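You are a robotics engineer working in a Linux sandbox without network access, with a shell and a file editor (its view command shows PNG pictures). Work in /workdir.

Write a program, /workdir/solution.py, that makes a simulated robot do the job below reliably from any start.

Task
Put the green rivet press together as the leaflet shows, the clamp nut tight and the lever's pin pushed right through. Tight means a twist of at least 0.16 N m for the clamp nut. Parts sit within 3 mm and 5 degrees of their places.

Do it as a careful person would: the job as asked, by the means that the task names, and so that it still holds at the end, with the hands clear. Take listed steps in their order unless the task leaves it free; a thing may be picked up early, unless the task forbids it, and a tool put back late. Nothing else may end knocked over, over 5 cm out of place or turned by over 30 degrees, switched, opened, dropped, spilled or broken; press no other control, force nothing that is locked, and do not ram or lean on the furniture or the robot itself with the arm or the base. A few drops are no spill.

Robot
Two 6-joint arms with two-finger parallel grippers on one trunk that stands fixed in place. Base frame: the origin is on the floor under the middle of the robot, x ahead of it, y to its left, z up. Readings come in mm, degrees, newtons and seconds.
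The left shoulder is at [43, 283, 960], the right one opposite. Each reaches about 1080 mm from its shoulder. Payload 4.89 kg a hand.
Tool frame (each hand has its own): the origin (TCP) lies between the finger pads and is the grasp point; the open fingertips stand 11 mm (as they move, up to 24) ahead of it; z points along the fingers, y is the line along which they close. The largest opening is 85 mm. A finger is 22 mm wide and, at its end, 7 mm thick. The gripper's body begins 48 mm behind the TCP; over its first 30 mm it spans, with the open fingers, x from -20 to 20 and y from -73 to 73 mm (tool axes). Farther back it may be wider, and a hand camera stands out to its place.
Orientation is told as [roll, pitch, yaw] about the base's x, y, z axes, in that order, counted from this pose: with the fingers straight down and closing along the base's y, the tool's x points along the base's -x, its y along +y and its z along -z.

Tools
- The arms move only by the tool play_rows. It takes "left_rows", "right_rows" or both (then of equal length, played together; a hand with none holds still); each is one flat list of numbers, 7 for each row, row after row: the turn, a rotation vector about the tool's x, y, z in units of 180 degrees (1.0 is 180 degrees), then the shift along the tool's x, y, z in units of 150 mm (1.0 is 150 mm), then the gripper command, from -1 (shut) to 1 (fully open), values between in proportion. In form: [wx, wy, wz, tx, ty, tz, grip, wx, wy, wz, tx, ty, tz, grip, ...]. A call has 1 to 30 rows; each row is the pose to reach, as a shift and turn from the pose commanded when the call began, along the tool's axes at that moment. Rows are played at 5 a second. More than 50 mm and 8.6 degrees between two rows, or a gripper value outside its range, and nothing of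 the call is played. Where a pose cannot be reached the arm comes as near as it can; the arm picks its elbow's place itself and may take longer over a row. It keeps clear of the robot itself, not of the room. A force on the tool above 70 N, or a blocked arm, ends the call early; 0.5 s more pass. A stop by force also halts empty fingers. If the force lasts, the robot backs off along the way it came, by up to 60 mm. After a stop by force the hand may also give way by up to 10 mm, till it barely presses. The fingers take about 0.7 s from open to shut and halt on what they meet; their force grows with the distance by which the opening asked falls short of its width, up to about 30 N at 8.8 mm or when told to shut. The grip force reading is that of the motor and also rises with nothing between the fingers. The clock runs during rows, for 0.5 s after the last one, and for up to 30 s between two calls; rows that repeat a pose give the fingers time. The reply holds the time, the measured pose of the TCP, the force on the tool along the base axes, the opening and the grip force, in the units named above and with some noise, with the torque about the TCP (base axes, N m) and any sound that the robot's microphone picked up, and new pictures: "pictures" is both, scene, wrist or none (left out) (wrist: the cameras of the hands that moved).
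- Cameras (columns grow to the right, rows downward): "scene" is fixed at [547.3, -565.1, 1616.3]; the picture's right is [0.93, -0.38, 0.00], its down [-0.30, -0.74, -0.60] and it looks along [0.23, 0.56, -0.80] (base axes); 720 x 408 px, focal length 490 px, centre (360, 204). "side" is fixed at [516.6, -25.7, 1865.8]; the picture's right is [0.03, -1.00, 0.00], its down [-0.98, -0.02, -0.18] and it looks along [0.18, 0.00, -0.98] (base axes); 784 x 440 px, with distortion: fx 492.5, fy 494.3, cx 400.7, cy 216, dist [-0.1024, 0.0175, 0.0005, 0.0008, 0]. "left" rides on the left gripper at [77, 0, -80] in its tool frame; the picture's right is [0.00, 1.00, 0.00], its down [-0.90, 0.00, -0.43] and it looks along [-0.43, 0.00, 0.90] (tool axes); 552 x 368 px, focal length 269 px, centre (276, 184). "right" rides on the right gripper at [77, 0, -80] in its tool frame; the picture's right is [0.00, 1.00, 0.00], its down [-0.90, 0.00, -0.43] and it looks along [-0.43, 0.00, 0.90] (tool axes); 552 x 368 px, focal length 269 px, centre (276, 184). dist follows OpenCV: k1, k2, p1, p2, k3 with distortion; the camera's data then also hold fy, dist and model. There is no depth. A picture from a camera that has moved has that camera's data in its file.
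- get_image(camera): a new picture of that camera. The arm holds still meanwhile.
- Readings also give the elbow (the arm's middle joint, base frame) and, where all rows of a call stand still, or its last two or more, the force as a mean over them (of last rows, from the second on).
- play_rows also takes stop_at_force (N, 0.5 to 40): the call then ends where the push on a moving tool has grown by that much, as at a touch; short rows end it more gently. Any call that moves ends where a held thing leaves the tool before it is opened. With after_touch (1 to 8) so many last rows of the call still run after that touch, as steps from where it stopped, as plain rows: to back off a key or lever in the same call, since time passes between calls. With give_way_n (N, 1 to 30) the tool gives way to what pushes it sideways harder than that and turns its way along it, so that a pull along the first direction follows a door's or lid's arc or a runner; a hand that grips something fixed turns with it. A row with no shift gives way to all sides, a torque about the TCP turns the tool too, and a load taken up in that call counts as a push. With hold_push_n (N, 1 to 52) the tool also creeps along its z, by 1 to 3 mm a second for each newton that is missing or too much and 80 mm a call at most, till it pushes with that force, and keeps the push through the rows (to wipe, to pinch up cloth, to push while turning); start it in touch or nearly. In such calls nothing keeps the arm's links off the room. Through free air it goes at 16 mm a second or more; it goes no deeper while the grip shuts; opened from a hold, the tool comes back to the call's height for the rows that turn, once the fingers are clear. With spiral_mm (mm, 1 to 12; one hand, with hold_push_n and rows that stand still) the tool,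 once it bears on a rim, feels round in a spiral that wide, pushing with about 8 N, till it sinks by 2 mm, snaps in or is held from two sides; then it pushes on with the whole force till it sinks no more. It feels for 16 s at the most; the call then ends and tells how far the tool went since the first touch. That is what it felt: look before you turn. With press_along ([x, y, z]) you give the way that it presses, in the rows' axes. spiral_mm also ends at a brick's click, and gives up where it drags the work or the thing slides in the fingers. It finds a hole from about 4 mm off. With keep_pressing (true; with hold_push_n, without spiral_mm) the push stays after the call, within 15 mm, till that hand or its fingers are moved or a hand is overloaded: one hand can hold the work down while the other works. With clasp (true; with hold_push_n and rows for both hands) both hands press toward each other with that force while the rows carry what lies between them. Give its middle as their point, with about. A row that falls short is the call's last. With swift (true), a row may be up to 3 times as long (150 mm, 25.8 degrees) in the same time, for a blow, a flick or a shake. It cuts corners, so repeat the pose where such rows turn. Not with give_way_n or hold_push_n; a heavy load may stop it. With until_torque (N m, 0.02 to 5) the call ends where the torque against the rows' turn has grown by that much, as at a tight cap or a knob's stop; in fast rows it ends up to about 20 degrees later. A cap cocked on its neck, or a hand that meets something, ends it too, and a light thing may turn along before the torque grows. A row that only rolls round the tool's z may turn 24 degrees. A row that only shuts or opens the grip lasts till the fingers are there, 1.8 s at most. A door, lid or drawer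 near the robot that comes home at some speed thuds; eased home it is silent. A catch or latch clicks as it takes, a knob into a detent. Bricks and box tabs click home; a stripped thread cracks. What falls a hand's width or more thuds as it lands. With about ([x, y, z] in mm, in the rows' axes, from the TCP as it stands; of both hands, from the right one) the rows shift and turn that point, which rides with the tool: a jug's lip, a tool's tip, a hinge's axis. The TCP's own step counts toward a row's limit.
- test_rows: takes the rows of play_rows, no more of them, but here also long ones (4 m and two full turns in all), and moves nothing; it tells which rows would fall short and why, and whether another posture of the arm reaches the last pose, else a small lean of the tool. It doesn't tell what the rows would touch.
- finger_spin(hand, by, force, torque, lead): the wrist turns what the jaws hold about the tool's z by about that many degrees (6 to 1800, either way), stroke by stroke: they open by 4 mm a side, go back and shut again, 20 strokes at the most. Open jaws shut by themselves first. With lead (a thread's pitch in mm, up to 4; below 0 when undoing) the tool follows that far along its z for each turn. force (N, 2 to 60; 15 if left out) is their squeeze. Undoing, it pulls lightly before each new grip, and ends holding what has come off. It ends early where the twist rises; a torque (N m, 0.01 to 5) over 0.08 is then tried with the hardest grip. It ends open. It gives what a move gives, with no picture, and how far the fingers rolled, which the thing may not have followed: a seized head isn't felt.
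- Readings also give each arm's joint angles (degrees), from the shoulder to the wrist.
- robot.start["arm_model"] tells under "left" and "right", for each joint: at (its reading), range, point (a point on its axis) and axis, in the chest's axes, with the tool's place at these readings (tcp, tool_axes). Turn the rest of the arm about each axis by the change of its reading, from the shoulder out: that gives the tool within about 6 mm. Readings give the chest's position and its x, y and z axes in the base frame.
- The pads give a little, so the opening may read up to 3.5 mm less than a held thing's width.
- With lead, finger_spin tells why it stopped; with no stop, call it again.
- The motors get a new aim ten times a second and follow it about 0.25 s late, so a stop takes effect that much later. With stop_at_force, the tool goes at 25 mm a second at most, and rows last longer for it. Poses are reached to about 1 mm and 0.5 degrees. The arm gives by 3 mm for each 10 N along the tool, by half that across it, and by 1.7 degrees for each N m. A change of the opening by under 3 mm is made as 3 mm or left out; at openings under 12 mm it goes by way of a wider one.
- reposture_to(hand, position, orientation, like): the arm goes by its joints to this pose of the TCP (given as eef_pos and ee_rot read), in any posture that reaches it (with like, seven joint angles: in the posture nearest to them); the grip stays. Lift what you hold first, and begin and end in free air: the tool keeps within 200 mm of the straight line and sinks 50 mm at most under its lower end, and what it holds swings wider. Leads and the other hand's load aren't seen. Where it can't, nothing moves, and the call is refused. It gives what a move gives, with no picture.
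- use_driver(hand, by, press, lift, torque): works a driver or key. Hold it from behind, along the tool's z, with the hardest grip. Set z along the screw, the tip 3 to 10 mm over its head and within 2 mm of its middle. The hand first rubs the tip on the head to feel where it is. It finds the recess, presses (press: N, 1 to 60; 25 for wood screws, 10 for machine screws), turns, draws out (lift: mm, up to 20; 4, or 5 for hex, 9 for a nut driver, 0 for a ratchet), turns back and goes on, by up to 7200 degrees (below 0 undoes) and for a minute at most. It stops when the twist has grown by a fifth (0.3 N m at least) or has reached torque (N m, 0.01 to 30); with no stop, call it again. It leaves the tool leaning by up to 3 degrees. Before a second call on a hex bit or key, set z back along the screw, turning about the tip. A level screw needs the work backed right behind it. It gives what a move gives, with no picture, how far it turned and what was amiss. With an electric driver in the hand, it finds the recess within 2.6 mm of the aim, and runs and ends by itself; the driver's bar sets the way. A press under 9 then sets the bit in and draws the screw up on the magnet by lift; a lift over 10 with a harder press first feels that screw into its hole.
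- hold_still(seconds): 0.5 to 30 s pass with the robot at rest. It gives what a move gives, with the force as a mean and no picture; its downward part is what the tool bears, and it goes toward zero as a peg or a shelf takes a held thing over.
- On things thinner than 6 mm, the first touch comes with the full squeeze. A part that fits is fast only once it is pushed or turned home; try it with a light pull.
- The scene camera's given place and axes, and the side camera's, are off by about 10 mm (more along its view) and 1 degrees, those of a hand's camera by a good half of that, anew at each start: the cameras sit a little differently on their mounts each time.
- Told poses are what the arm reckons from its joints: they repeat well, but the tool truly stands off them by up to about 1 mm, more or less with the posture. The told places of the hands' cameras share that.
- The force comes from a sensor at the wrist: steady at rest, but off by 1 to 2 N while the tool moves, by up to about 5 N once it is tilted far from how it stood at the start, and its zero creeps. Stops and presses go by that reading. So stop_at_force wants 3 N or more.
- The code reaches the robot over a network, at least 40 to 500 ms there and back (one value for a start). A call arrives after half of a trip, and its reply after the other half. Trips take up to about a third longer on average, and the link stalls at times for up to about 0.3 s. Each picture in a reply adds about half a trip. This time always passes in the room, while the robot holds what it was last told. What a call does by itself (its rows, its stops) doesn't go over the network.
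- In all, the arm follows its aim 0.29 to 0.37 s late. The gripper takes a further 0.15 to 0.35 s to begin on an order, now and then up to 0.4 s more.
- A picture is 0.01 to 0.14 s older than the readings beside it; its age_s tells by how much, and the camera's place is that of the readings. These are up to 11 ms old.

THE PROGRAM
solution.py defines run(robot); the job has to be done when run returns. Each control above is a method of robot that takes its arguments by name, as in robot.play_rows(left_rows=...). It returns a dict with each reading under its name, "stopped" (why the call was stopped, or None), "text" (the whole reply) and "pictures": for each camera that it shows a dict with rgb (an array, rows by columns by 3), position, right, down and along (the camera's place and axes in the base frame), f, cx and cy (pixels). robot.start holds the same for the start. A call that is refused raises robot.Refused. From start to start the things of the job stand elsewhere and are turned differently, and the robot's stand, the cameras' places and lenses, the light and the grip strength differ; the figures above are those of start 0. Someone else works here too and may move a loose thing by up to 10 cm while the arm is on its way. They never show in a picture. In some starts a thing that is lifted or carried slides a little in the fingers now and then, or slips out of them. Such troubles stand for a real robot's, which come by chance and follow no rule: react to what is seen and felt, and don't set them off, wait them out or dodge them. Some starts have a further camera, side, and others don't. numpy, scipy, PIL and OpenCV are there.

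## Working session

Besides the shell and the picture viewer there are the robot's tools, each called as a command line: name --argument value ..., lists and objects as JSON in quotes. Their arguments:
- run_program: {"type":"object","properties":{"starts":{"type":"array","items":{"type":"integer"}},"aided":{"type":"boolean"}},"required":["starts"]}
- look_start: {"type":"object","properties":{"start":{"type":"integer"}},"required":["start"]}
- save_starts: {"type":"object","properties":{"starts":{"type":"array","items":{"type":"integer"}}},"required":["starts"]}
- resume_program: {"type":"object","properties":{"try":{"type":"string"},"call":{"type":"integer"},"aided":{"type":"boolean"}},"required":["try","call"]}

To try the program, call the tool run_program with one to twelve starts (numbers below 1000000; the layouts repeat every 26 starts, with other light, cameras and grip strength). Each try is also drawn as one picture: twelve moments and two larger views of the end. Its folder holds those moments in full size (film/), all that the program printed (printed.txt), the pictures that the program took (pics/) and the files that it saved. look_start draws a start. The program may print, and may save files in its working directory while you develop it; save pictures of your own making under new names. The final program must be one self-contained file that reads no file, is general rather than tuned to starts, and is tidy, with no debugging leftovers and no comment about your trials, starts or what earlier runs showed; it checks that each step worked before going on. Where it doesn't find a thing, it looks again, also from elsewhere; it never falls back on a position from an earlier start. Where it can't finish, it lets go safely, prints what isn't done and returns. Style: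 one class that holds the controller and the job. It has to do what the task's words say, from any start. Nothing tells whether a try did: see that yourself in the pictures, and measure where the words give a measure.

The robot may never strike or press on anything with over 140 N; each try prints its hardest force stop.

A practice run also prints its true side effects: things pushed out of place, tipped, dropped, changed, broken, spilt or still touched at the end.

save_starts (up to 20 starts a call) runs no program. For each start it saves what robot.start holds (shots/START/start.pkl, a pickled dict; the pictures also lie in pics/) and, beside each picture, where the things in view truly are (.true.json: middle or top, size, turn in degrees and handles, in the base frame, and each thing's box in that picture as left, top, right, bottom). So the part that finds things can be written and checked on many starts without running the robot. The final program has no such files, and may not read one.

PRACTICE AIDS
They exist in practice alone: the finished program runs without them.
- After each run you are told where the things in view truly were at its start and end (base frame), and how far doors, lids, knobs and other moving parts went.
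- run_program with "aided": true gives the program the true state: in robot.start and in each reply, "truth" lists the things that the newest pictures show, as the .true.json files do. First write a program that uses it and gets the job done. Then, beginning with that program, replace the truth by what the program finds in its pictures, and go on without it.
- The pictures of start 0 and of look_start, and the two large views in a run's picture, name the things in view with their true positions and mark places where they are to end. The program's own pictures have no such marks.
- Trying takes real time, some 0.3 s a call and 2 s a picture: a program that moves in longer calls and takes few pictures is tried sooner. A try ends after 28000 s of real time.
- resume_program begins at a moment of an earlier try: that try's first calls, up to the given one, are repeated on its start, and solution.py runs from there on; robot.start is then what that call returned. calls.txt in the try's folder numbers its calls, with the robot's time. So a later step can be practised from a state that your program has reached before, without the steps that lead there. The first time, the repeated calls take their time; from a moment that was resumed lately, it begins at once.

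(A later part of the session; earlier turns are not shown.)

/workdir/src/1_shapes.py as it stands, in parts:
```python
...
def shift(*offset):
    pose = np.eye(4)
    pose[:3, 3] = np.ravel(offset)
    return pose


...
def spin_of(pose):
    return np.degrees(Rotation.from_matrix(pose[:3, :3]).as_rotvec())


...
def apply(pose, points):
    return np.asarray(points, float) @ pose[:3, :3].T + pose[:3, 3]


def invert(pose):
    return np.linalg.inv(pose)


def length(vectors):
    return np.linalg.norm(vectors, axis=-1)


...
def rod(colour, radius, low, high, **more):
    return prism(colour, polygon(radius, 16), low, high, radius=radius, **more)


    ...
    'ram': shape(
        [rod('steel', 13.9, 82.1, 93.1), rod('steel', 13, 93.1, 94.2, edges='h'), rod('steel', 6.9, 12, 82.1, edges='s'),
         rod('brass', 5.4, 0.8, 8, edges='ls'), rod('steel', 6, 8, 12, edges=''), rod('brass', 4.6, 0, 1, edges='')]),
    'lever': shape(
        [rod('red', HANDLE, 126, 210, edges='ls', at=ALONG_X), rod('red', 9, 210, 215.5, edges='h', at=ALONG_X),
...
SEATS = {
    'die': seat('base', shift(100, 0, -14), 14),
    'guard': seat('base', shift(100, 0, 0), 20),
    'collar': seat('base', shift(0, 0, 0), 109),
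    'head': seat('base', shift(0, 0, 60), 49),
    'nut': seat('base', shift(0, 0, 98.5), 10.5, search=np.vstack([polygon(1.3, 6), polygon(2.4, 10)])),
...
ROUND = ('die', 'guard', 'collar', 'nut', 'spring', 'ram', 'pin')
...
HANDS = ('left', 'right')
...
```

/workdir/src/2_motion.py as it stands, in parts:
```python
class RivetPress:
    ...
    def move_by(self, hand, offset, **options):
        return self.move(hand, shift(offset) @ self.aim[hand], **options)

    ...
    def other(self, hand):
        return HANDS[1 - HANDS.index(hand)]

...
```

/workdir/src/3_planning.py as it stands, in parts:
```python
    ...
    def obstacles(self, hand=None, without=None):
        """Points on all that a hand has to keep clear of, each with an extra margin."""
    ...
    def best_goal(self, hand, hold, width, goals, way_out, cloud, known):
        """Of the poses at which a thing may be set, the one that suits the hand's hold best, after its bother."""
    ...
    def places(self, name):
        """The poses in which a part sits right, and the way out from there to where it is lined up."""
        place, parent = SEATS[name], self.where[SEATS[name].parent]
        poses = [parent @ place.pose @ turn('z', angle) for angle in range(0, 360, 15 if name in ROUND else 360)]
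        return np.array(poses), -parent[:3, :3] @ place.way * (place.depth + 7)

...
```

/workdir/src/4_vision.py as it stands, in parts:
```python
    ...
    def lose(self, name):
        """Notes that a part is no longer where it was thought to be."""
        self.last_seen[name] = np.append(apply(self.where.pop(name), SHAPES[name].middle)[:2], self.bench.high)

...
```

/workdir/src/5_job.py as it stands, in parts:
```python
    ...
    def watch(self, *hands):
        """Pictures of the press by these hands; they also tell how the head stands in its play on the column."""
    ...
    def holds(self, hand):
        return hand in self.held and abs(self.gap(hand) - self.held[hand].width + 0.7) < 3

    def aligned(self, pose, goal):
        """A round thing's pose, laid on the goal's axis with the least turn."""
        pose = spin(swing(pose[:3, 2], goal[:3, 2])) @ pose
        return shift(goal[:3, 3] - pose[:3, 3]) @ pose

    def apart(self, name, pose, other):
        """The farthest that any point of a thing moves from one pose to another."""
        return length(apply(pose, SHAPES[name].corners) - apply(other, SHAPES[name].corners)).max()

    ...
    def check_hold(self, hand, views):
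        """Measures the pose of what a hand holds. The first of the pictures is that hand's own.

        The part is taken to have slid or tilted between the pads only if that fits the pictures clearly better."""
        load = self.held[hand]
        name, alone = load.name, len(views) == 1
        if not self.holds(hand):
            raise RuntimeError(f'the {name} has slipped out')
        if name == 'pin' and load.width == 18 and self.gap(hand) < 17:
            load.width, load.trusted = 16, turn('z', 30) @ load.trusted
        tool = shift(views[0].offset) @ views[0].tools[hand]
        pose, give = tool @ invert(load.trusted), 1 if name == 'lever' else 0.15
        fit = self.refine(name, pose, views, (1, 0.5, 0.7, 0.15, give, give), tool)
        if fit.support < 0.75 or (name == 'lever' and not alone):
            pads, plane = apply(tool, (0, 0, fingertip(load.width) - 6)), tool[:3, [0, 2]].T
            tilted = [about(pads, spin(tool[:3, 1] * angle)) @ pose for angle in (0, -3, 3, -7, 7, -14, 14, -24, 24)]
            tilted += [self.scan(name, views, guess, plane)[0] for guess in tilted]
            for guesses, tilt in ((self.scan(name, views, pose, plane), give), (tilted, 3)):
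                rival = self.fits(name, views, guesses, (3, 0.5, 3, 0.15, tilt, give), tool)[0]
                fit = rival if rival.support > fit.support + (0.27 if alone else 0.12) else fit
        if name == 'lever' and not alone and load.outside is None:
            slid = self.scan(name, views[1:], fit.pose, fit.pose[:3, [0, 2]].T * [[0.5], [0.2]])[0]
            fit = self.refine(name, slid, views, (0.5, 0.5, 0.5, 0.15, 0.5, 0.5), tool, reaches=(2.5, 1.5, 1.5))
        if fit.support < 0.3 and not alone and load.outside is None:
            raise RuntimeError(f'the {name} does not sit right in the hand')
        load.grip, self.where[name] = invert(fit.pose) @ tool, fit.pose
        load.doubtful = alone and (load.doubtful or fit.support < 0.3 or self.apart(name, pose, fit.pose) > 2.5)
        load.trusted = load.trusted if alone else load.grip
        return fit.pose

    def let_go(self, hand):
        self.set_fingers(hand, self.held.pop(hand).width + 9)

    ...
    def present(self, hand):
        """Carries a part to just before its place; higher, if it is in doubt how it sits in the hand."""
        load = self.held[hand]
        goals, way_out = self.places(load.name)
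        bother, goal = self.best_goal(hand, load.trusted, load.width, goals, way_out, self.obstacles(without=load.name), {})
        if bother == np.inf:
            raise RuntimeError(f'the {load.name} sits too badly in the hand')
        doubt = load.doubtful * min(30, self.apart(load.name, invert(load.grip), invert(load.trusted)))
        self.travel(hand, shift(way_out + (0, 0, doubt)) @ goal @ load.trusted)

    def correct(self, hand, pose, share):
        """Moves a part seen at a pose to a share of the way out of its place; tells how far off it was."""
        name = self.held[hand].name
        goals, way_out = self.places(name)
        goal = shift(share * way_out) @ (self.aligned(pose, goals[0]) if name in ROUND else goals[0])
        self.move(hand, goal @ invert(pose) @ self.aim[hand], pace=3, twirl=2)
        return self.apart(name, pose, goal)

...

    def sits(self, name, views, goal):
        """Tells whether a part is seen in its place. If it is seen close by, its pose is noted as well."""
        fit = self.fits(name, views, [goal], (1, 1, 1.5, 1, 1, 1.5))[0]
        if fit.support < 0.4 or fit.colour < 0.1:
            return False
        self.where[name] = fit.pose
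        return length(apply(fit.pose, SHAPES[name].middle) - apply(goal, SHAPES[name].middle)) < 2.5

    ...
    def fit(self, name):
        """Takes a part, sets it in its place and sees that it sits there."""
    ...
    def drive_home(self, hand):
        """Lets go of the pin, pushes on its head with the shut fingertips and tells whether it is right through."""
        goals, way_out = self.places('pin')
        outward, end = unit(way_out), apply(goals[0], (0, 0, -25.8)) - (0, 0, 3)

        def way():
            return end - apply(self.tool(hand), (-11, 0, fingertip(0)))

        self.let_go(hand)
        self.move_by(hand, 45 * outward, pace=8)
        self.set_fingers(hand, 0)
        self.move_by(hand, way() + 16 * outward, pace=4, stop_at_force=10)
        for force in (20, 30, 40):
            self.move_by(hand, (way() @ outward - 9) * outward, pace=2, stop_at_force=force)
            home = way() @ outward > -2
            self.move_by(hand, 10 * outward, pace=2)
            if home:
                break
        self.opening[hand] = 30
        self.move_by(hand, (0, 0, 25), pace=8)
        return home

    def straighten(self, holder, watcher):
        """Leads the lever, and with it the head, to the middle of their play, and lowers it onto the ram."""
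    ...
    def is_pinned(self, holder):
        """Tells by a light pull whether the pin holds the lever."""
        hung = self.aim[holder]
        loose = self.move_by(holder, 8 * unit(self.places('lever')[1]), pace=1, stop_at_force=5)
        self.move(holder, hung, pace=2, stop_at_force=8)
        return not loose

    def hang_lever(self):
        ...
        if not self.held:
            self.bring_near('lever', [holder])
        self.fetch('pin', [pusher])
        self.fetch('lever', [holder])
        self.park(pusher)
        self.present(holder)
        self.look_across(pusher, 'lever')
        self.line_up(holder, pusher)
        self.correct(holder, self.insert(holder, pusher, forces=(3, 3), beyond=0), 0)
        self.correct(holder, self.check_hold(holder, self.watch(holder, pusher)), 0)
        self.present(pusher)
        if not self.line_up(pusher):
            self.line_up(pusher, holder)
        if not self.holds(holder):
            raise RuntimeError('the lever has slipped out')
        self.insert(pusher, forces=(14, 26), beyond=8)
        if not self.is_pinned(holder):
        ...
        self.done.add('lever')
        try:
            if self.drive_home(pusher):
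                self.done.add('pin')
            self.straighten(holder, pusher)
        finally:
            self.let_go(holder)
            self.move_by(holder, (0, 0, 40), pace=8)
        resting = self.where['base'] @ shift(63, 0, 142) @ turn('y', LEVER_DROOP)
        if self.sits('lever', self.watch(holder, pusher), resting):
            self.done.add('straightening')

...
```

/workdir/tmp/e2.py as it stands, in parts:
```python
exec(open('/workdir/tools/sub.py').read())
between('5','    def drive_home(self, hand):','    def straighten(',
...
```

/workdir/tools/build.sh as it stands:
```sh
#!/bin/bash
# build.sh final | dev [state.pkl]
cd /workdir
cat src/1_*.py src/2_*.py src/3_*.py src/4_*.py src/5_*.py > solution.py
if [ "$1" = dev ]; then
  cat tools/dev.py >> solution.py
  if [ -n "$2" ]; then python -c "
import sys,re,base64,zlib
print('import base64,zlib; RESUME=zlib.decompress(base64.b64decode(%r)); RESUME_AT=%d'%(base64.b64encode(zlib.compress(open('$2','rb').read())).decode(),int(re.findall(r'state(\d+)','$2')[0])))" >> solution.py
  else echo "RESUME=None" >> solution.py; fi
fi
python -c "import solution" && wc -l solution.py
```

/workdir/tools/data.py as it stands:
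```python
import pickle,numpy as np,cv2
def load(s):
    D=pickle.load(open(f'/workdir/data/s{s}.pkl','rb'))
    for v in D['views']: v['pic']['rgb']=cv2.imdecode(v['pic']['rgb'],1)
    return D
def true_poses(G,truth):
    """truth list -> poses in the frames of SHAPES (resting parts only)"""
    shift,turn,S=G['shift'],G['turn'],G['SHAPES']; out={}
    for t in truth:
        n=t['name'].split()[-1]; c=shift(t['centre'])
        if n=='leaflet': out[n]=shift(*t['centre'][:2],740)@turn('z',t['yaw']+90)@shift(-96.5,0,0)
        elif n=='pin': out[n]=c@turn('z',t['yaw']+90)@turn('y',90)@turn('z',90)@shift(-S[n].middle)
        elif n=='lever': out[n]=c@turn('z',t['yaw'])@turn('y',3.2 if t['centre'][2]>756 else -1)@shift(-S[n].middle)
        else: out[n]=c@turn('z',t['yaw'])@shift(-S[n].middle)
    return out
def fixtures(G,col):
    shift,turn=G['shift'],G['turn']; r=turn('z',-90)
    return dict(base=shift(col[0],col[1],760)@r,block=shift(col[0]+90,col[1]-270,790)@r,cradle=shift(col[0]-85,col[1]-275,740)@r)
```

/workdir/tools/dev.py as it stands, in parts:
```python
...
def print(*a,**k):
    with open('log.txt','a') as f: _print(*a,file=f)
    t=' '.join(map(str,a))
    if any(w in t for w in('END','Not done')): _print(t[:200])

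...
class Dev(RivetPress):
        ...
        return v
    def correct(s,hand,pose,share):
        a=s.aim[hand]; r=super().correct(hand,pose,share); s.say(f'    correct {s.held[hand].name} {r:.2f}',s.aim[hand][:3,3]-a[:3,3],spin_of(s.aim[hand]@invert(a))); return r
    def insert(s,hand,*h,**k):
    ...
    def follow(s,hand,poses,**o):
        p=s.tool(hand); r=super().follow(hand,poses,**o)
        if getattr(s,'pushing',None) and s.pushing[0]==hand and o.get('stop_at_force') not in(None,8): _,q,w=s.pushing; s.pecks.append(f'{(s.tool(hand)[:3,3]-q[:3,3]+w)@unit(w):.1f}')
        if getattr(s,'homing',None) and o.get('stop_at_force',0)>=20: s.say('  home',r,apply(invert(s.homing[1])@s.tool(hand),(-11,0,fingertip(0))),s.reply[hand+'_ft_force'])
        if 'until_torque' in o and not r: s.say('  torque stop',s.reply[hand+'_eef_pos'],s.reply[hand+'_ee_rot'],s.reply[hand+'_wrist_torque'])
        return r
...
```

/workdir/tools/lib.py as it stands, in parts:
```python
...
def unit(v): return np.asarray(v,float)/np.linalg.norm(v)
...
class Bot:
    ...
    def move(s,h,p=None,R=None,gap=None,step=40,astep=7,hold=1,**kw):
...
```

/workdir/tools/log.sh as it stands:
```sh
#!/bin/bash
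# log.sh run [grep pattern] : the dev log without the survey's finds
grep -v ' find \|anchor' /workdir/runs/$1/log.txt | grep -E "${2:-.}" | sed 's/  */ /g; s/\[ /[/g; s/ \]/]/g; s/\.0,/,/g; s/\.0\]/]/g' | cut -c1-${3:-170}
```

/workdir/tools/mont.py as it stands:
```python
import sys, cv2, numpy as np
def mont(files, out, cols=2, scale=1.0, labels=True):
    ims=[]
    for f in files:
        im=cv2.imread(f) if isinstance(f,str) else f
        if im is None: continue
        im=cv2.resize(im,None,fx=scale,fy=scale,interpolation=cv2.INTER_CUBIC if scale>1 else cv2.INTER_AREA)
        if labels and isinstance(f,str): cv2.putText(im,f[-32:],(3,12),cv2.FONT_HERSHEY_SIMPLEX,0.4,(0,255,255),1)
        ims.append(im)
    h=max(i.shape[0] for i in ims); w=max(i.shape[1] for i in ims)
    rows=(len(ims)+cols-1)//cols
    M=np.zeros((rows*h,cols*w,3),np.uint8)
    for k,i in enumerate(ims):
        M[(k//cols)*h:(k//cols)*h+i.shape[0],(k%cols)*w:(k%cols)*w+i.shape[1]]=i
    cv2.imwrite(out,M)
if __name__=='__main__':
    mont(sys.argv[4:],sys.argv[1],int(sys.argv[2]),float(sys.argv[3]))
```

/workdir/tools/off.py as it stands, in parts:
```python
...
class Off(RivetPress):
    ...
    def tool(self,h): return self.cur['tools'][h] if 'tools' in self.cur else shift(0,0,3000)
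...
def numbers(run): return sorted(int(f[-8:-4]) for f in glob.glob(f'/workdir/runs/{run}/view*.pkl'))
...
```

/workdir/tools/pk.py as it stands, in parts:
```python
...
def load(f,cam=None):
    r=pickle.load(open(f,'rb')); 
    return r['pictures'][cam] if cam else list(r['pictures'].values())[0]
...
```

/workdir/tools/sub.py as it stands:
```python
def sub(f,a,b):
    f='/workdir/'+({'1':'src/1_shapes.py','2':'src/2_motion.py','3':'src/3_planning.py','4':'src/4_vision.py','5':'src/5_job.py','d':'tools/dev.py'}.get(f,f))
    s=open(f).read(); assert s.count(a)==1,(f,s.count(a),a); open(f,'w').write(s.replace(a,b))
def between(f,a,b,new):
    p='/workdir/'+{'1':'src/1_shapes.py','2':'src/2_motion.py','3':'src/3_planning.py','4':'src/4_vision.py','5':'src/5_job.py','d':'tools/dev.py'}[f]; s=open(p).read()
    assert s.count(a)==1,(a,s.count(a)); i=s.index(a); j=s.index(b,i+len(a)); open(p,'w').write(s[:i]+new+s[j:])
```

```bash
cd /workdir && for r in runs/03*; do grep -v 'anchor\|head \[' $r/log.txt | grep -B1 ' push ' | grep ' hold ' | sed 's/  */ /g' | awk -v r=$r '{for(i=1;i<=NF;i++) if($i=="sup") s=$(i+1); d=($0~/DOUBT/)?"D":""; printf "%s:%s%s ", $4, s, d} END{print r}'; done; cat runs/036_start1/calls.txt | sed -n '691,703p' | cut -c1-200
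```

```text
runs/030_start0
die:0.76 guard:0.81 collar:0.70 head:0.72 nut:0.72 spring:0.62 ram:0.54 lever:0.64 pin:0.79 runs/031_start0
die:0.73 guard:0.76 collar:0.76 head:0.69 nut:0.52 spring:0.72 runs/031_start1
die:0.73 guard:0.85 collar:0.71 head:0.68 nut:0.61 spring:0.69D spring:0.78D ram:0.74 lever:0.74 pin:0.67 runs/031_start2
die:0.75 guard:0.86 collar:0.58 head:0.68 nut:0.63 spring:0.60 ram:0.75 lever:0.60 pin:0.53 runs/031_start4
die:0.73 guard:0.86 collar:0.74 head:0.69 nut:0.59 spring:0.55 ram:0.72 lever:0.79 pin:0.72 runs/031_start6
die:0.69 guard:0.84 collar:0.66 head:0.67 nut:0.59 spring:0.54 ram:0.75 lever:0.69 pin:0.67 runs/031_start7
runs/032_start0
lever:0.71 pin:0.80 runs/033_start0
ram:0.59D ram:0.27D ram:0.68 runs/034_start1
runs/035_start1
ram:0.73D lever:0.74 pin:0.24D runs/036_start1
691 1939.5 s play_rows
692 1941.2 s play_rows
693 1942.8 s play_rows
694 1946.5 s play_rows
695 1946.9 s get_image
696 1949.8 s play_rows
697 1951.5 s play_rows
698 1954.4 s play_rows
699 1956.8 s play_rows
700 1959.0 s play_rows
701 1960.6 s play_rows
702 1964.5 s play_rows
703 1966.7 s play_rowsgrep: runs/030_start0/log.txt: No such file or directory
```

```bash
cd /workdir && export OMP_NUM_THREADS=1 OPENBLAS_NUM_THREADS=1 && cat > tmp/t50.py <<'E'
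exec(open('/workdir/tools/off.py').read())
np.set_printoptions(precision=2)
for run in ['031_start0','031_start2','031_start7','033_start0','036_start1']:
    ns=numbers(run)
    for a,b in zip(ns,ns[1:]):
        if b==a+1:
            va,vb=[pickle.load(open(f'/workdir/runs/{run}/view{n:04d}.pkl','rb')) for n in (a,b)]
            if va['hand']!=vb['hand']:
                h=va['hand']; d=invert(vb['tools'][h])@va['tools'][h]
                print(run,a,h,d[:3,3],spin_of(d))
E
python tmp/t50.py
```

```text
031_start0 488 right [-0.16 -0.27 -0.3 ] [-0.07 -0.05  0.  ]
031_start0 491 right [-0.11 -0.3  -0.01] [-0.08 -0.08  0.02]
031_start0 494 right [-0.28 -0.05  0.54] [-0.05 -0.09  0.08]
031_start0 497 right [-0.14 -0.24  0.07] [-0.07 -0.03  0.1 ]
031_start0 501 right [ 0.2   0.09 -0.04] [-0.09 -0.08  0.08]
031_start0 504 right [-0.19 -0.13 -0.1 ] [-0.09 -0.05  0.03]
031_start0 535 left [-0.18 -0.22  0.03] [ 0.09  0.01 -0.  ]
031_start0 536 right [-0.11  0.06  0.23] [-0.12 -0.06  0.03]
031_start0 539 right [-0.29  0.25 -0.28] [-0.09 -0.02  0.02]
031_start0 542 right [ 0.06 -0.12 -0.06] [-0.05 -0.12  0.02]
031_start0 547 right [-0.09  0.31 -0.42] [-0.07 -0.06  0.07]
031_start2 189 left [ 0.15 -0.04  0.47] [-0.13 -0.13  0.01]
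031_start2 437 right [ 0.36 -0.15  0.29] [-0.02  0.1  -0.08]
031_start2 440 right [ 0.18  0.   -0.21] [-0.02  0.13 -0.1 ]
031_start2 443 right [ 0.17 -0.14  0.51] [-0.03  0.08 -0.07]
031_start2 446 right [ 0.4  -0.06  0.15] [ 0.01  0.06 -0.06]
031_start2 483 right [0.38 0.02 0.15] [-0.1   0.16 -0.05]
031_start2 486 right [ 0.49 -0.1   0.32] [-0.    0.09 -0.04]
031_start2 585 right [0.44 0.06 0.28] [-0.11  0.17 -0.04]
031_start2 588 right [ 0.38 -0.19  0.22] [-0.11  0.12 -0.04]
031_start2 592 right [ 0.48 -0.08  0.51] [-0.13  0.12 -0.03]
031_start2 595 right [ 0.6  -0.05  0.33] [-0.09  0.11  0.  ]
031_start2 608 left [0.27 0.25 0.32] [ 0.03 -0.07 -0.05]
031_start2 609 right [0.3  0.   0.39] [-0.12  0.2   0.01]
031_start2 612 right [ 0.07 -0.15  0.13] [-0.12  0.15 -0.18]
031_start2 615 right [ 0.44 -0.14  0.2 ] [-0.06  0.19  0.03]
031_start2 620 right [0.21 0.   0.04] [-0.09  0.1  -0.01]
031_start7 484 right [-0.68 -0.11 -0.02] [ 0.05 -0.03  0.02]
031_start7 487 right [-0.37 -0.05 -0.18] [ 0.02  0.01 -0.04]
031_start7 490 right [-0.04  0.18 -0.13] [ 0.01 -0.05 -0.04]
031_start7 493 right [-0.35 -0.11  0.06] [ 0.04 -0.01  0.03]
031_start7 506 right [-0.41  0.22 -0.08] [-0.02 -0.05 -0.05]
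031_start7 509 right [-0.53 -0.17  0.07] [-0.02 -0.09  0.02]
031_start7 549 left [0.18 0.   0.23] [ 0.02 -0.01  0.02]
031_start7 550 right [-0.38  0.3  -0.1 ] [ 0.04 -0.02  0.04]
031_start7 553 right [-0.27  0.19 -0.05] [ 0.08 -0.01  0.03]
031_start7 556 right [-0.38  0.25 -0.11] [ 0.05 -0.02 -0.03]
031_start7 561 right [-0.55  0.15 -0.19] [ 0.09 -0.07  0.02]
033_start0 491 right [-0.15  0.18 -0.08] [-0.08 -0.01  0.07]
033_start0 494 right [-0.12 -0.1  -0.05] [-0.11 -0.09  0.04]
033_start0 497 right [-0.65  0.02  0.13] [-0.11 -0.06  0.05]
033_start0 500 right [-0.06  0.11  0.17] [-0.1  -0.09  0.07]
033_start0 504 right [-0.09  0.03 -0.15] [-0.03 -0.04  0.07]
033_start0 507 right [-0.12 -0.08 -0.01] [-0.05 -0.11  0.04]
033_start0 536 right [-0.23  0.22 -0.25] [-0.13 -0.09  0.02]
033_start0 539 right [-0.1   0.02  0.04] [-0.11 -0.1   0.06]
033_start0 542 right [-0.26  0.1   0.04] [-0.06 -0.06 -0.01]
033_start0 545 right [ 0.   -0.03  0.02] [-0.09 -0.1   0.09]
033_start0 550 right [ 0.15 -0.2  -0.01] [-0.08 -0.13  0.09]
036_start1 671 right [ 0.12  0.24 -0.08] [-0.11  0.02  0.03]
036_start1 674 right [ 0.04  0.15 -0.14] [-0.1  -0.    0.04]
036_start1 681 right [ 0.38  0.08 -0.1 ] [-0.07  0.02  0.11]
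036_start1 684 right [ 0.14  0.33 -0.18] [-0.09 -0.01  0.08]
036_start1 705 right [ 0.24  0.28 -0.04] [-0.07  0.02  0.04]
036_start1 708 right [-0.08  0.13 -0.25] [-0.11  0.01  0.04]
036_start1 711 right [ 0.45  0.11 -0.46] [-0.04 -0.03  0.06]
036_start1 716 right [ 0.08  0.11 -0.13] [-0.05 -0.03  0.04]
```

```bash
cd /workdir && cat > tmp/e1.py <<'E'
exec(open('/workdir/tools/sub.py').read())
sub('5','''        if fit.support < 0.3 and not alone and load.outside is None:''','''        if fit.support < 0.33 and not (alone and load.outside is None):''')
sub('5','''load.doubtful or fit.support < 0.3 or''','''load.doubtful or fit.support < 0.33 or''')
between('5','    def correct(self, hand, pose, share):','    def sits(self','''    def correct(self, hand, pose):
        """Moves a part seen at a pose to just before its place and tells how far off it was."""
        load = self.held[hand]
        goals, way_out = self.places(load.name)
        goal = shift(way_out) @ (self.aligned(pose, goals[0]) if load.name in ROUND else goals[0])
        load.home = apply(goal @ invert(pose), self.tool(hand)[:3, 3]) - way_out
        self.move(hand, goal @ invert(pose) @ self.aim[hand], pace=3, twirl=2)
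        return self.apart(load.name, pose, goal)

    def line_up(self, hand, *helpers):
        """Sets a part right before its place; False if that takes a second camera."""
        for _ in range(4):
            pose = self.check_hold(hand, self.watch(hand, *helpers))
            if self.held[hand].doubtful or self.correct(hand, pose) < 1.2:
                break
        return not self.held[hand].doubtful

    def way_home(self, hand):
        """The way that a lined-up part has still to go."""
        return self.held[hand].home - self.tool(hand)[:3, 3]

    def insert(self, hand, *helpers, forces=(5, 5), beyond=3):
        """Moves a lined-up part into its place and sees that it has got there.

        Where it meets a rim it backs off and tries a little aside. Once the pin is in the fork, it is the lever
        that is moved aside instead."""
        load, lined_up = self.held[hand], dict(self.aim)
        place, inward, force = SEATS[load.name], -unit(self.places(load.name)[1]), forces[0]
        searches = {side: list(place.search @ self.where[place.parent][:3, :3].T) for side in HANDS}
        load.outside = self.aim[hand]
        while True:
            self.move_by(hand, inward * (self.way_home(hand) @ inward + beyond), pace=1.5, stop_at_force=force)
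            left = self.way_home(hand) @ inward
            if left < min(6, 0.6 + place.depth / 2) or not self.holds(hand):
                break
            mover = self.other(hand) if load.name == 'pin' and left < place.depth - 5 else hand
            if not searches[mover]:
                raise RuntimeError(f'the {load.name} does not go in')
            self.move_by(hand, -inward * (6 if load.name == 'pin' else 2.5), pace=3)
            self.aim[hand] = self.tool(hand)
            advance = (self.aim[mover] - lined_up[mover])[:3, 3] @ inward * inward
            self.move(mover, shift(advance + searches[mover].pop(0)) @ lined_up[mover], pace=1.5, stop_at_force=8)
            force = min(force + 2, forces[1])
        pose = self.check_hold(hand, self.watch(hand, *helpers))
        if length((pose - self.places(load.name)[0][0])[:3, 3]) > 7:
            raise RuntimeError(f'the {load.name} has shifted in the fingers')

''')
between('5','        for force in (20, 30, 40):','        self.opening[hand] = 30','''        for force in (20, 30, 40):
            free = self.move_by(hand, (way() @ outward - 12) * outward, pace=2, stop_at_force=force)
            home = not free and way() @ outward > -2
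            self.move_by(hand, (way() @ outward + 16) * outward, pace=2)
            if home:
                break
''')
sub('5','''pace=1, stop_at_force=5)
        self.move(holder, hung''','''pace=1, stop_at_force=7)
        self.move(holder, hung''')
between('5','        self.correct(holder, self.insert(holder','        resting = self.where','''        self.insert(holder, forces=(3, 3), beyond=0)
        across = unit(self.places('pin')[1])
        self.move_by(holder, np.cross(across, np.cross(self.way_home(holder), across)), pace=2, stop_at_force=8)
        self.present(pusher)
        if not self.line_up(pusher):
            self.line_up(pusher, holder)
        if not self.holds(holder):
            raise RuntimeError('the lever has slipped out')
        self.insert(pusher, forces=(8, 12), beyond=0)
        self.move_by(pusher, 3 * across, pace=2)
        if not self.is_pinned(holder):
            raise RuntimeError('the pin has missed the hole in the lever')
        self.done.add('lever')
        if self.drive_home(pusher):
            self.done.add('pin')
        elif not self.is_pinned(holder):
            self.done.remove('lever')
            self.lose('pin')
            raise RuntimeError('the pin has come out')
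        with suppress(*self.troubles):
            self.straighten(holder, pusher)
        self.let_go(holder)
        self.move_by(holder, (0, 0, 40), pace=8)
''')
sub('5','''        goals, way_out = self.places(load.name)
        bother, goal = self.best_goal(hand, load.trusted, load.width, goals, way_out, self.obstacles(without=load.name), {})
''','''        (goals, way_out), cloud = self.places(load.name), self.obstacles(without=load.name)
        bother, goal = self.best_goal(hand, load.trusted, load.width, goals, way_out, cloud, {})
''')
sub('1','''        [rod('steel', 13.9, 82.1, 93.1), rod('steel', 13, 93.1, 94.2, edges='h'), rod('steel', 6.9, 12, 82.1, edges='s'),
         rod('brass', 5.4, 0.8, 8, edges='ls'), rod('steel', 6, 8, 12, edges=''), rod('brass', 4.6, 0, 1, edges='')]),''','''        [rod('steel', 13.9, 82.1, 93.1), rod('steel', 13, 93.1, 94.2, edges='h'),
         rod('steel', 6.9, 12, 82.1, edges='s'), rod('steel', 6, 8, 12, edges=''),
         rod('brass', 5.4, 0.8, 8, edges='ls'), rod('brass', 4.6, 0, 1, edges='')]),''')
sub('d','''    def correct(s,hand,pose,share):
        a=s.aim[hand]; r=super().correct(hand,pose,share);''','''    def correct(s,hand,pose):
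        a=s.aim[hand]; r=super().correct(hand,pose);''')
sub('d',"o.get('stop_at_force') not in(None,8)","o.get('stop_at_force') and len(poses)>1 and sys._getframe(2).f_code.co_name=='move_by'")
E
cat tools/sub.py; python tmp/e1.py && sed -n '/def drive_home/,/the whole job/p' src/5_job.py; awk 'length>120{print FILENAME": "FNR}' src/*.py
```

```text
def sub(f,a,b):
    f='/workdir/'+({'1':'src/1_shapes.py','2':'src/2_motion.py','3':'src/3_planning.py','4':'src/4_vision.py','5':'src/5_job.py','d':'tools/dev.py'}.get(f,f))
    s=open(f).read(); assert s.count(a)==1,(f,s.count(a),a); open(f,'w').write(s.replace(a,b))
def between(f,a,b,new):
    p='/workdir/'+{'1':'src/1_shapes.py','2':'src/2_motion.py','3':'src/3_planning.py','4':'src/4_vision.py','5':'src/5_job.py','d':'tools/dev.py'}[f]; s=open(p).read()
    assert s.count(a)==1,(a,s.count(a)); i=s.index(a); j=s.index(b,i+len(a)); open(p,'w').write(s[:i]+new+s[j:])
    def drive_home(self, hand):
        """Lets go of the pin, pushes on its head with the shut fingertips and tells whether it is right through."""
        goals, way_out = self.places('pin')
        outward, end = unit(way_out), apply(goals[0], (0, 0, -25.8)) - (0, 0, 3)

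        def way():
            return end - apply(self.tool(hand), (-11, 0, fingertip(0)))

        self.let_go(hand)
        self.move_by(hand, 45 * outward, pace=8)
        self.set_fingers(hand, 0)
        self.move_by(hand, way() + 16 * outward, pace=4, stop_at_force=10)
        for force in (20, 30, 40):
            free = self.move_by(hand, (way() @ outward - 12) * outward, pace=2, stop_at_force=force)
            home = not free and way() @ outward > -2
            self.move_by(hand, (way() @ outward + 16) * outward, pace=2)
            if home:
                break
        self.opening[hand] = 30
        self.move_by(hand, (0, 0, 25), pace=8)
        return home

    def straighten(self, holder, watcher):
        """Leads the lever, and with it the head, to the middle of their play, and lowers it onto the ram."""
        base = self.where['base']
        for _ in range(4):
            lever = invert(base) @ self.check_hold(holder, self.watch(holder, watcher))
            pivot, yaw = lever[:3, 3], bearing(lever[:3, 0])
            if abs(pivot[1]) < 0.5 and abs(yaw) < 0.4:
                break
            change = shift(0, -pivot[1], 0) @ about(pivot, turn('z', -yaw))
            self.move(holder, base @ change @ invert(base) @ self.aim[holder], pace=1, stop_at_force=12)
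        change = about(pivot, turn('y', LEVER_DROOP - 0.7 + np.degrees(lever[2, 0])))
        self.move(holder, base @ change @ invert(base) @ self.aim[holder], pace=2, stop_at_force=6)

    def is_pinned(self, holder):
        """Tells by a light pull whether the pin holds the lever."""
        hung = self.aim[holder]
        loose = self.move_by(holder, 8 * unit(self.places('lever')[1]), pace=1, stop_at_force=7)
        self.move(holder, hung, pace=2, stop_at_force=8)
        return not loose

    def hang_lever(self):
        """One hand holds the lever in the fork while the other pushes the pin through."""
        handle = apply(self.places('lever')[0][0], (200, 0, 0))
        holder, pusher = sorted(HANDS, key=lambda hand: length(handle - self.shoulder[hand]) - length(
            self.where['base'][:3, 3] - self.shoulder[hand]))
        if not self.held:
            self.bring_near('lever', [holder])
        self.fetch('pin', [pusher])
        self.fetch('lever', [holder])
        self.park(pusher)
        self.present(holder)
        self.look_across(pusher, 'lever')
        self.line_up(holder, pusher)
        self.insert(holder, forces=(3, 3), beyond=0)
        across = unit(self.places('pin')[1])
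        self.move_by(holder, np.cross(across, np.cross(self.way_home(holder), across)), pace=2, stop_at_force=8)
        self.present(pusher)
        if not self.line_up(pusher):
            self.line_up(pusher, holder)
        if not self.holds(holder):
            raise RuntimeError('the lever has slipped out')
        self.insert(pusher, forces=(8, 12), beyond=0)
        self.move_by(pusher, 3 * across, pace=2)
        if not self.is_pinned(holder):
            raise RuntimeError('the pin has missed the hole in the lever')
        self.done.add('lever')
        if self.drive_home(pusher):
            self.done.add('pin')
        elif not self.is_pinned(holder):
            self.done.remove('lever')
            self.lose('pin')
            raise RuntimeError('the pin has come out')
        with suppress(*self.troubles):
            self.straighten(holder, pusher)
        self.let_go(holder)
        self.move_by(holder, (0, 0, 40), pace=8)
        resting = self.where['base'] @ shift(63, 0, 142) @ turn('y', LEVER_DROOP)
        if self.sits('lever', self.watch(holder, pusher), resting):
            self.done.add('straightening')

    # ------------------------------------------------------------ the whole job
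```

```bash
cd /workdir && tools/build.sh dev runs/036_start1/state0607.pkl
```

```text
1729 solution.py
```

resume_program --try "runs/036_start1" --call 607 --aided true

```text
start 1: the program ran to its end; ended at 2225 s after 218 calls; force stops 0; side effects: none; picture: runs/037_start1/film.png
truly, at the start (base frame, mm): brass rivet die middle [930.0, -220.0, 793.0], turned -90.0 degrees; die guard middle [762.0, 192.0, 749.0], turned -65.0 degrees; column collar middle [1058.0, 261.0, 770.0], turned 147.0 degrees; press head middle [992.0, 64.0, 786.0], turned 127.0 degrees; return spring middle [876.0, 168.0, 755.0], turned 89.0 degrees; press ram middle [818.0, -293.0, 787.0], turned -124.0 degrees; press lever middle [755.0, -260.0, 758.0], turned -90.0 degrees; pivot pin middle [989.0, -311.0, 748.0], turned -67.0 degrees; clamp nut middle [948.0, 332.0, 748.0], turned -11.0 degrees
truly, at the end (base frame, mm): brass rivet die middle [840.0, -50.0, 763.0], turned -90.0 degrees; die guard middle [839.0, -49.0, 769.0], turned -112.0 degrees; column collar middle [839.0, 50.0, 790.0], turned 89.0 degrees; press head middle [840.0, 11.0, 866.0], turned -90.0 degrees; return spring middle [834.0, -48.0, 862.0], turned 97.0 degrees; press ram middle [969.0, -340.0, 750.0], turned 114.0 degrees; press lever middle [732.0, 270.0, 751.0], turned -91.0 degrees; pivot pin middle [987.0, -307.0, 748.0], turned -57.0 degrees; clamp nut middle [840.0, 50.0, 858.0], turned -49.0 degrees
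Not done: lever, pin, straightening
[825 2225s] END cpu 79
```

```bash
cd /workdir && tools/log.sh 037_start1 . 190 | head -70
```

```text
[608 1735s] STEP hang_lever cpu 1
[608 1735s] plan lever right cost 1.9 open 28 w 10 pick [729.9 253.8 771.5] yaw 90 lean 30 -> [838. -131.6 928.5] yaw 89 lean 28 0s
[608 1735s] plan pin none 0s
[608 1735s] RELAY pin right cost 6.4 open 26 w 8 pick [994.8 -309.7 770.] yaw 21 lean 15 -> [706.2 0. 770.1] yaw -0 lean 15 2s
[612 1748s] polish pin col 0.25 sup 0.37 err [1.1 -2.1 -0.2] true [987, -307, 748] yaw -57 tilt 90
[612 1748s] LOSE pin err [2. -5. -0.2] true [987, -307, 748] yaw -57 tilt 90
[616 1756s] refind pin [961.3 -344.8 747.9] up -0.0 views 1 col 0.31 sup 0.60 err [-25.7 -37.8 -0.1] 1s
[619 1761s] refind pin [987.2 -307.4 747.9] up -0.0 views 2 col 0.43 sup 0.79 err [0.2 -0.4 -0.1] 2s
[619 1761s] plan pin none 0s
[619 1761s] RELAY pin right cost 9.4 open 17 w 8 pick [994. -303.2 771.3] yaw 32 lean 10 -> [708. -0. 771.3] yaw 0 lean 10 2s
[622 1770s] polish pin col 0.44 sup 0.65 err [-0. 0.3 -0.] true [987, -307, 748] yaw -57 tilt 90
[625 1776s] polish pin col 0.46 sup 0.64 err [-0. 0.3 0.1] true [987, -307, 748] yaw -57 tilt 90
[627 1779s] LOSE pin err [-0. 0.3 0.1] true [987, -307, 748] yaw -57 tilt 90
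[627 1779s] TROUBLE RuntimeError('the fingers met something on the way to the pin') ['hang_lever', 'fetch', 'bring_near', 'pick']
lever: the fingers met something on the way to the pin
[635 1795s] refind pin [960.9 -344.1 747.9] up -0.0 views 1 col 0.31 sup 0.62 err [-26.1 -37.1 -0.1] 1s
[640 1803s] refind pin [987.1 -307.4 747.9] up -0.0 views 2 col 0.42 sup 0.78 err [0.1 -0.4 -0.1] 2s
[640 1803s] plan lever right cost 1.9 open 28 w 10 pick [729.9 253.8 771.5] yaw 90 lean 30 -> [838. -131.6 928.5] yaw 89 lean 28 0s
[640 1803s] plan pin none 0s
[640 1803s] RELAY pin right cost 9.9 open 17 w 8 pick [993.9 -303.3 771.3] yaw 31 lean 10 -> [708. -0. 771.3] yaw -0 lean 10 1s
[643 1813s] polish pin col 0.42 sup 0.59 err [-0.2 0.3 -0.] true [987, -307, 748] yaw -57 tilt 90
[646 1818s] polish pin col 0.42 sup 0.58 err [0.1 0.2 0.1] true [987, -307, 748] yaw -57 tilt 90
[648 1822s] LOSE pin err [0.1 0.2 0.1] true [987, -307, 748] yaw -57 tilt 90
[648 1822s] TROUBLE RuntimeError('the fingers met something on the way to the pin') ['hang_lever', 'fetch', 'bring_near', 'pick']
lever: the fingers met something on the way to the pin
[658 1840s] refind pin [946.9 -352.3 747.9] up 0.0 views 1 col 0.31 sup 0.51 err [-40.1 -45.3 -0.1] 1s
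[661 1846s] refind pin [947.4 -351.9 747.9] up -0.0 views 2 col 0.34 sup 0.47 err [-39.6 -44.9 -0.1] 2s
[665 1855s] refind pin [959.7 -340.1 748.] up 0.0 views 3 col 0.39 sup 0.41 err [-27.3 -33.1 -0.] 11s
[669 1875s] refind pin [987.4 -307.2 747.7] up -0.0 views 4 col 0.48 sup 0.71 err [0.4 -0.2 -0.3] 11s
[669 1875s] plan lever right cost 1.9 open 28 w 10 pick [729.9 253.8 771.5] yaw 90 lean 30 -> [838. -131.6 928.5] yaw 89 lean 28 0s
[669 1875s] plan pin none 0s
[669 1875s] RELAY pin right cost 12.3 open 17 w 8 pick [994.2 -303. 771.1] yaw 32 lean 10 -> [708. -0. 771.3] yaw 0 lean 10 1s
[672 1895s] polish pin col 0.39 sup 0.66 err [-0.2 0.1 -0.2] true [987, -307, 748] yaw -57 tilt 90
[675 1900s] polish pin col 0.46 sup 0.59 err [0.1 0.4 -0.1] true [987, -307, 748] yaw -57 tilt 90
[677 1904s] LOSE pin err [0.1 0.4 -0.1] true [987, -307, 748] yaw -57 tilt 90
[677 1904s] TROUBLE RuntimeError('the fingers met something on the way to the pin') ['hang_lever', 'fetch', 'bring_near', 'pick']
lever: the fingers met something on the way to the pin
[685 1920s] refind pin [975.6 -334. 747.9] up 0.0 views 1 col 0.30 sup 0.55 err [-11.4 -27. -0.1] 1s
[688 1925s] refind pin [987.1 -307.6 747.9] up 0.0 views 2 col 0.39 sup 0.77 err [0.1 -0.6 -0.1] 2s
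[688 1925s] plan lever right cost 1.9 open 28 w 10 pick [729.9 253.8 771.5] yaw 90 lean 30 -> [838. -131.6 928.5] yaw 89 lean 28 0s
[688 1925s] plan pin none 0s
[688 1925s] RELAY pin right cost 10.3 open 17 w 8 pick [994.5 -303.2 768.4] yaw 31 lean 10 -> [708.5 -0. 768.4] yaw 0 lean 10 1s
[692 1935s] polish pin col 0.42 sup 0.60 err [-0.3 0.2 -0.] true [987, -307, 748] yaw -57 tilt 90
[692 1935s] plan pin none 0s
[692 1935s] RELAY pin right cost 13.4 open 17 w 8 pick [993.6 -302.4 769.9] yaw -147 lean -10 -> [708.3 -0. 769.9] yaw -180 lean -10 1s
[696 1946s] polish pin col 0.39 sup 0.63 err [-0.4 -0.7 -0.] true [987, -307, 748] yaw -57 tilt 90
[699 1952s] polish pin col 0.16 sup 0.53 err [-0.4 -0.7 -0.] true [987, -307, 748] yaw -57 tilt 90
[701 1955s] LOSE pin err [-0.4 -0.7 -0.] true [987, -307, 748] yaw -57 tilt 90
[701 1955s] TROUBLE RuntimeError('the fingers met something on the way to the pin') ['hang_lever', 'fetch', 'bring_near', 'pick']
lever: the fingers met something on the way to the pin
[709 1974s] refind pin [941.8 -355. 747.9] up 0.0 views 1 col 0.31 sup 0.52 err [-45.2 -48. -0.1] 1s
[712 1979s] refind pin [987. -307.4 747.9] up 0.0 views 2 col 0.42 sup 0.79 err [0. -0.4 -0.1] 2s
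[712 1979s] plan lever right cost 1.9 open 28 w 10 pick [729.9 253.8 771.5] yaw 90 lean 30 -> [838. -131.6 928.5] yaw 89 lean 28 0s
[712 1979s] plan pin none 0s
[712 1979s] RELAY pin right cost 10.2 open 17 w 8 pick [994.1 -303.2 769.9] yaw 31 lean 10 -> [708.3 -0. 769.9] yaw -0 lean 10 1s
[715 1988s] polish pin col 0.42 sup 0.64 err [-0.4 0.1 -0.] true [987, -307, 748] yaw -57 tilt 90
[718 1993s] polish pin col 0.46 sup 0.57 err [-0.1 0.3 0.1] true [987, -307, 748] yaw -57 tilt 90
[720 1997s] LOSE pin err [-0.1 0.3 0.1] true [987, -307, 748] yaw -57 tilt 90
[720 1997s] TROUBLE RuntimeError('the fingers met something on the way to the pin') ['hang_lever', 'fetch', 'bring_near', 'pick']
lever: the fingers met something on the way to the pin
[729 2014s] refind pin [941.9 -354.8 747.9] up -0.0 views 1 col 0.32 sup 0.55 err [-45.1 -47.8 -0.1] 1s
[732 2019s] refind pin [987.1 -307.1 747.9] up -0.0 views 2 col 0.45 sup 0.75 err [0.1 -0.1 -0.1] 2s
[732 2019s] plan lever right cost 1.9 open 28 w 10 pick [729.9 253.8 771.5] yaw 90 lean 30 -> [838. -131.6 928.5] yaw 89 lean 28 0s
[732 2019s] plan pin none 0s
[732 2019s] RELAY pin right cost 13.5 open 17 w 8 pick [994.1 -302.6 769.9] yaw 32 lean 10 -> [708.3 -0. 769.9] yaw 0 lean 10 1s
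[735 2028s] polish pin col 0.43 sup 0.69 err [0. -0. -0.1] true [987, -307, 748] yaw -57 tilt 90
[738 2034s] polish pin col 0.43 sup 0.62 err [-0.2 0.4 0.1] true [987, -307, 748] yaw -57 tilt 90
[741 2039s] LOSE pin err [-0.2 0.4 0.1] true [987, -307, 748] yaw -57 tilt 90
[741 2039s] TROUBLE RuntimeError('the fingers met something on the way to the pin') ['hang_lever', 'fetch', 'bring_near', 'pick']
lever: the fingers met something on the way to the pin
```

```bash
cd /workdir && tools/build.sh dev && df -h /workdir | tail -1 && du -sh runs
```

```text
1729 solution.py
/dev/vda        252G  2.1G   80G   3% /
395M	runs
```

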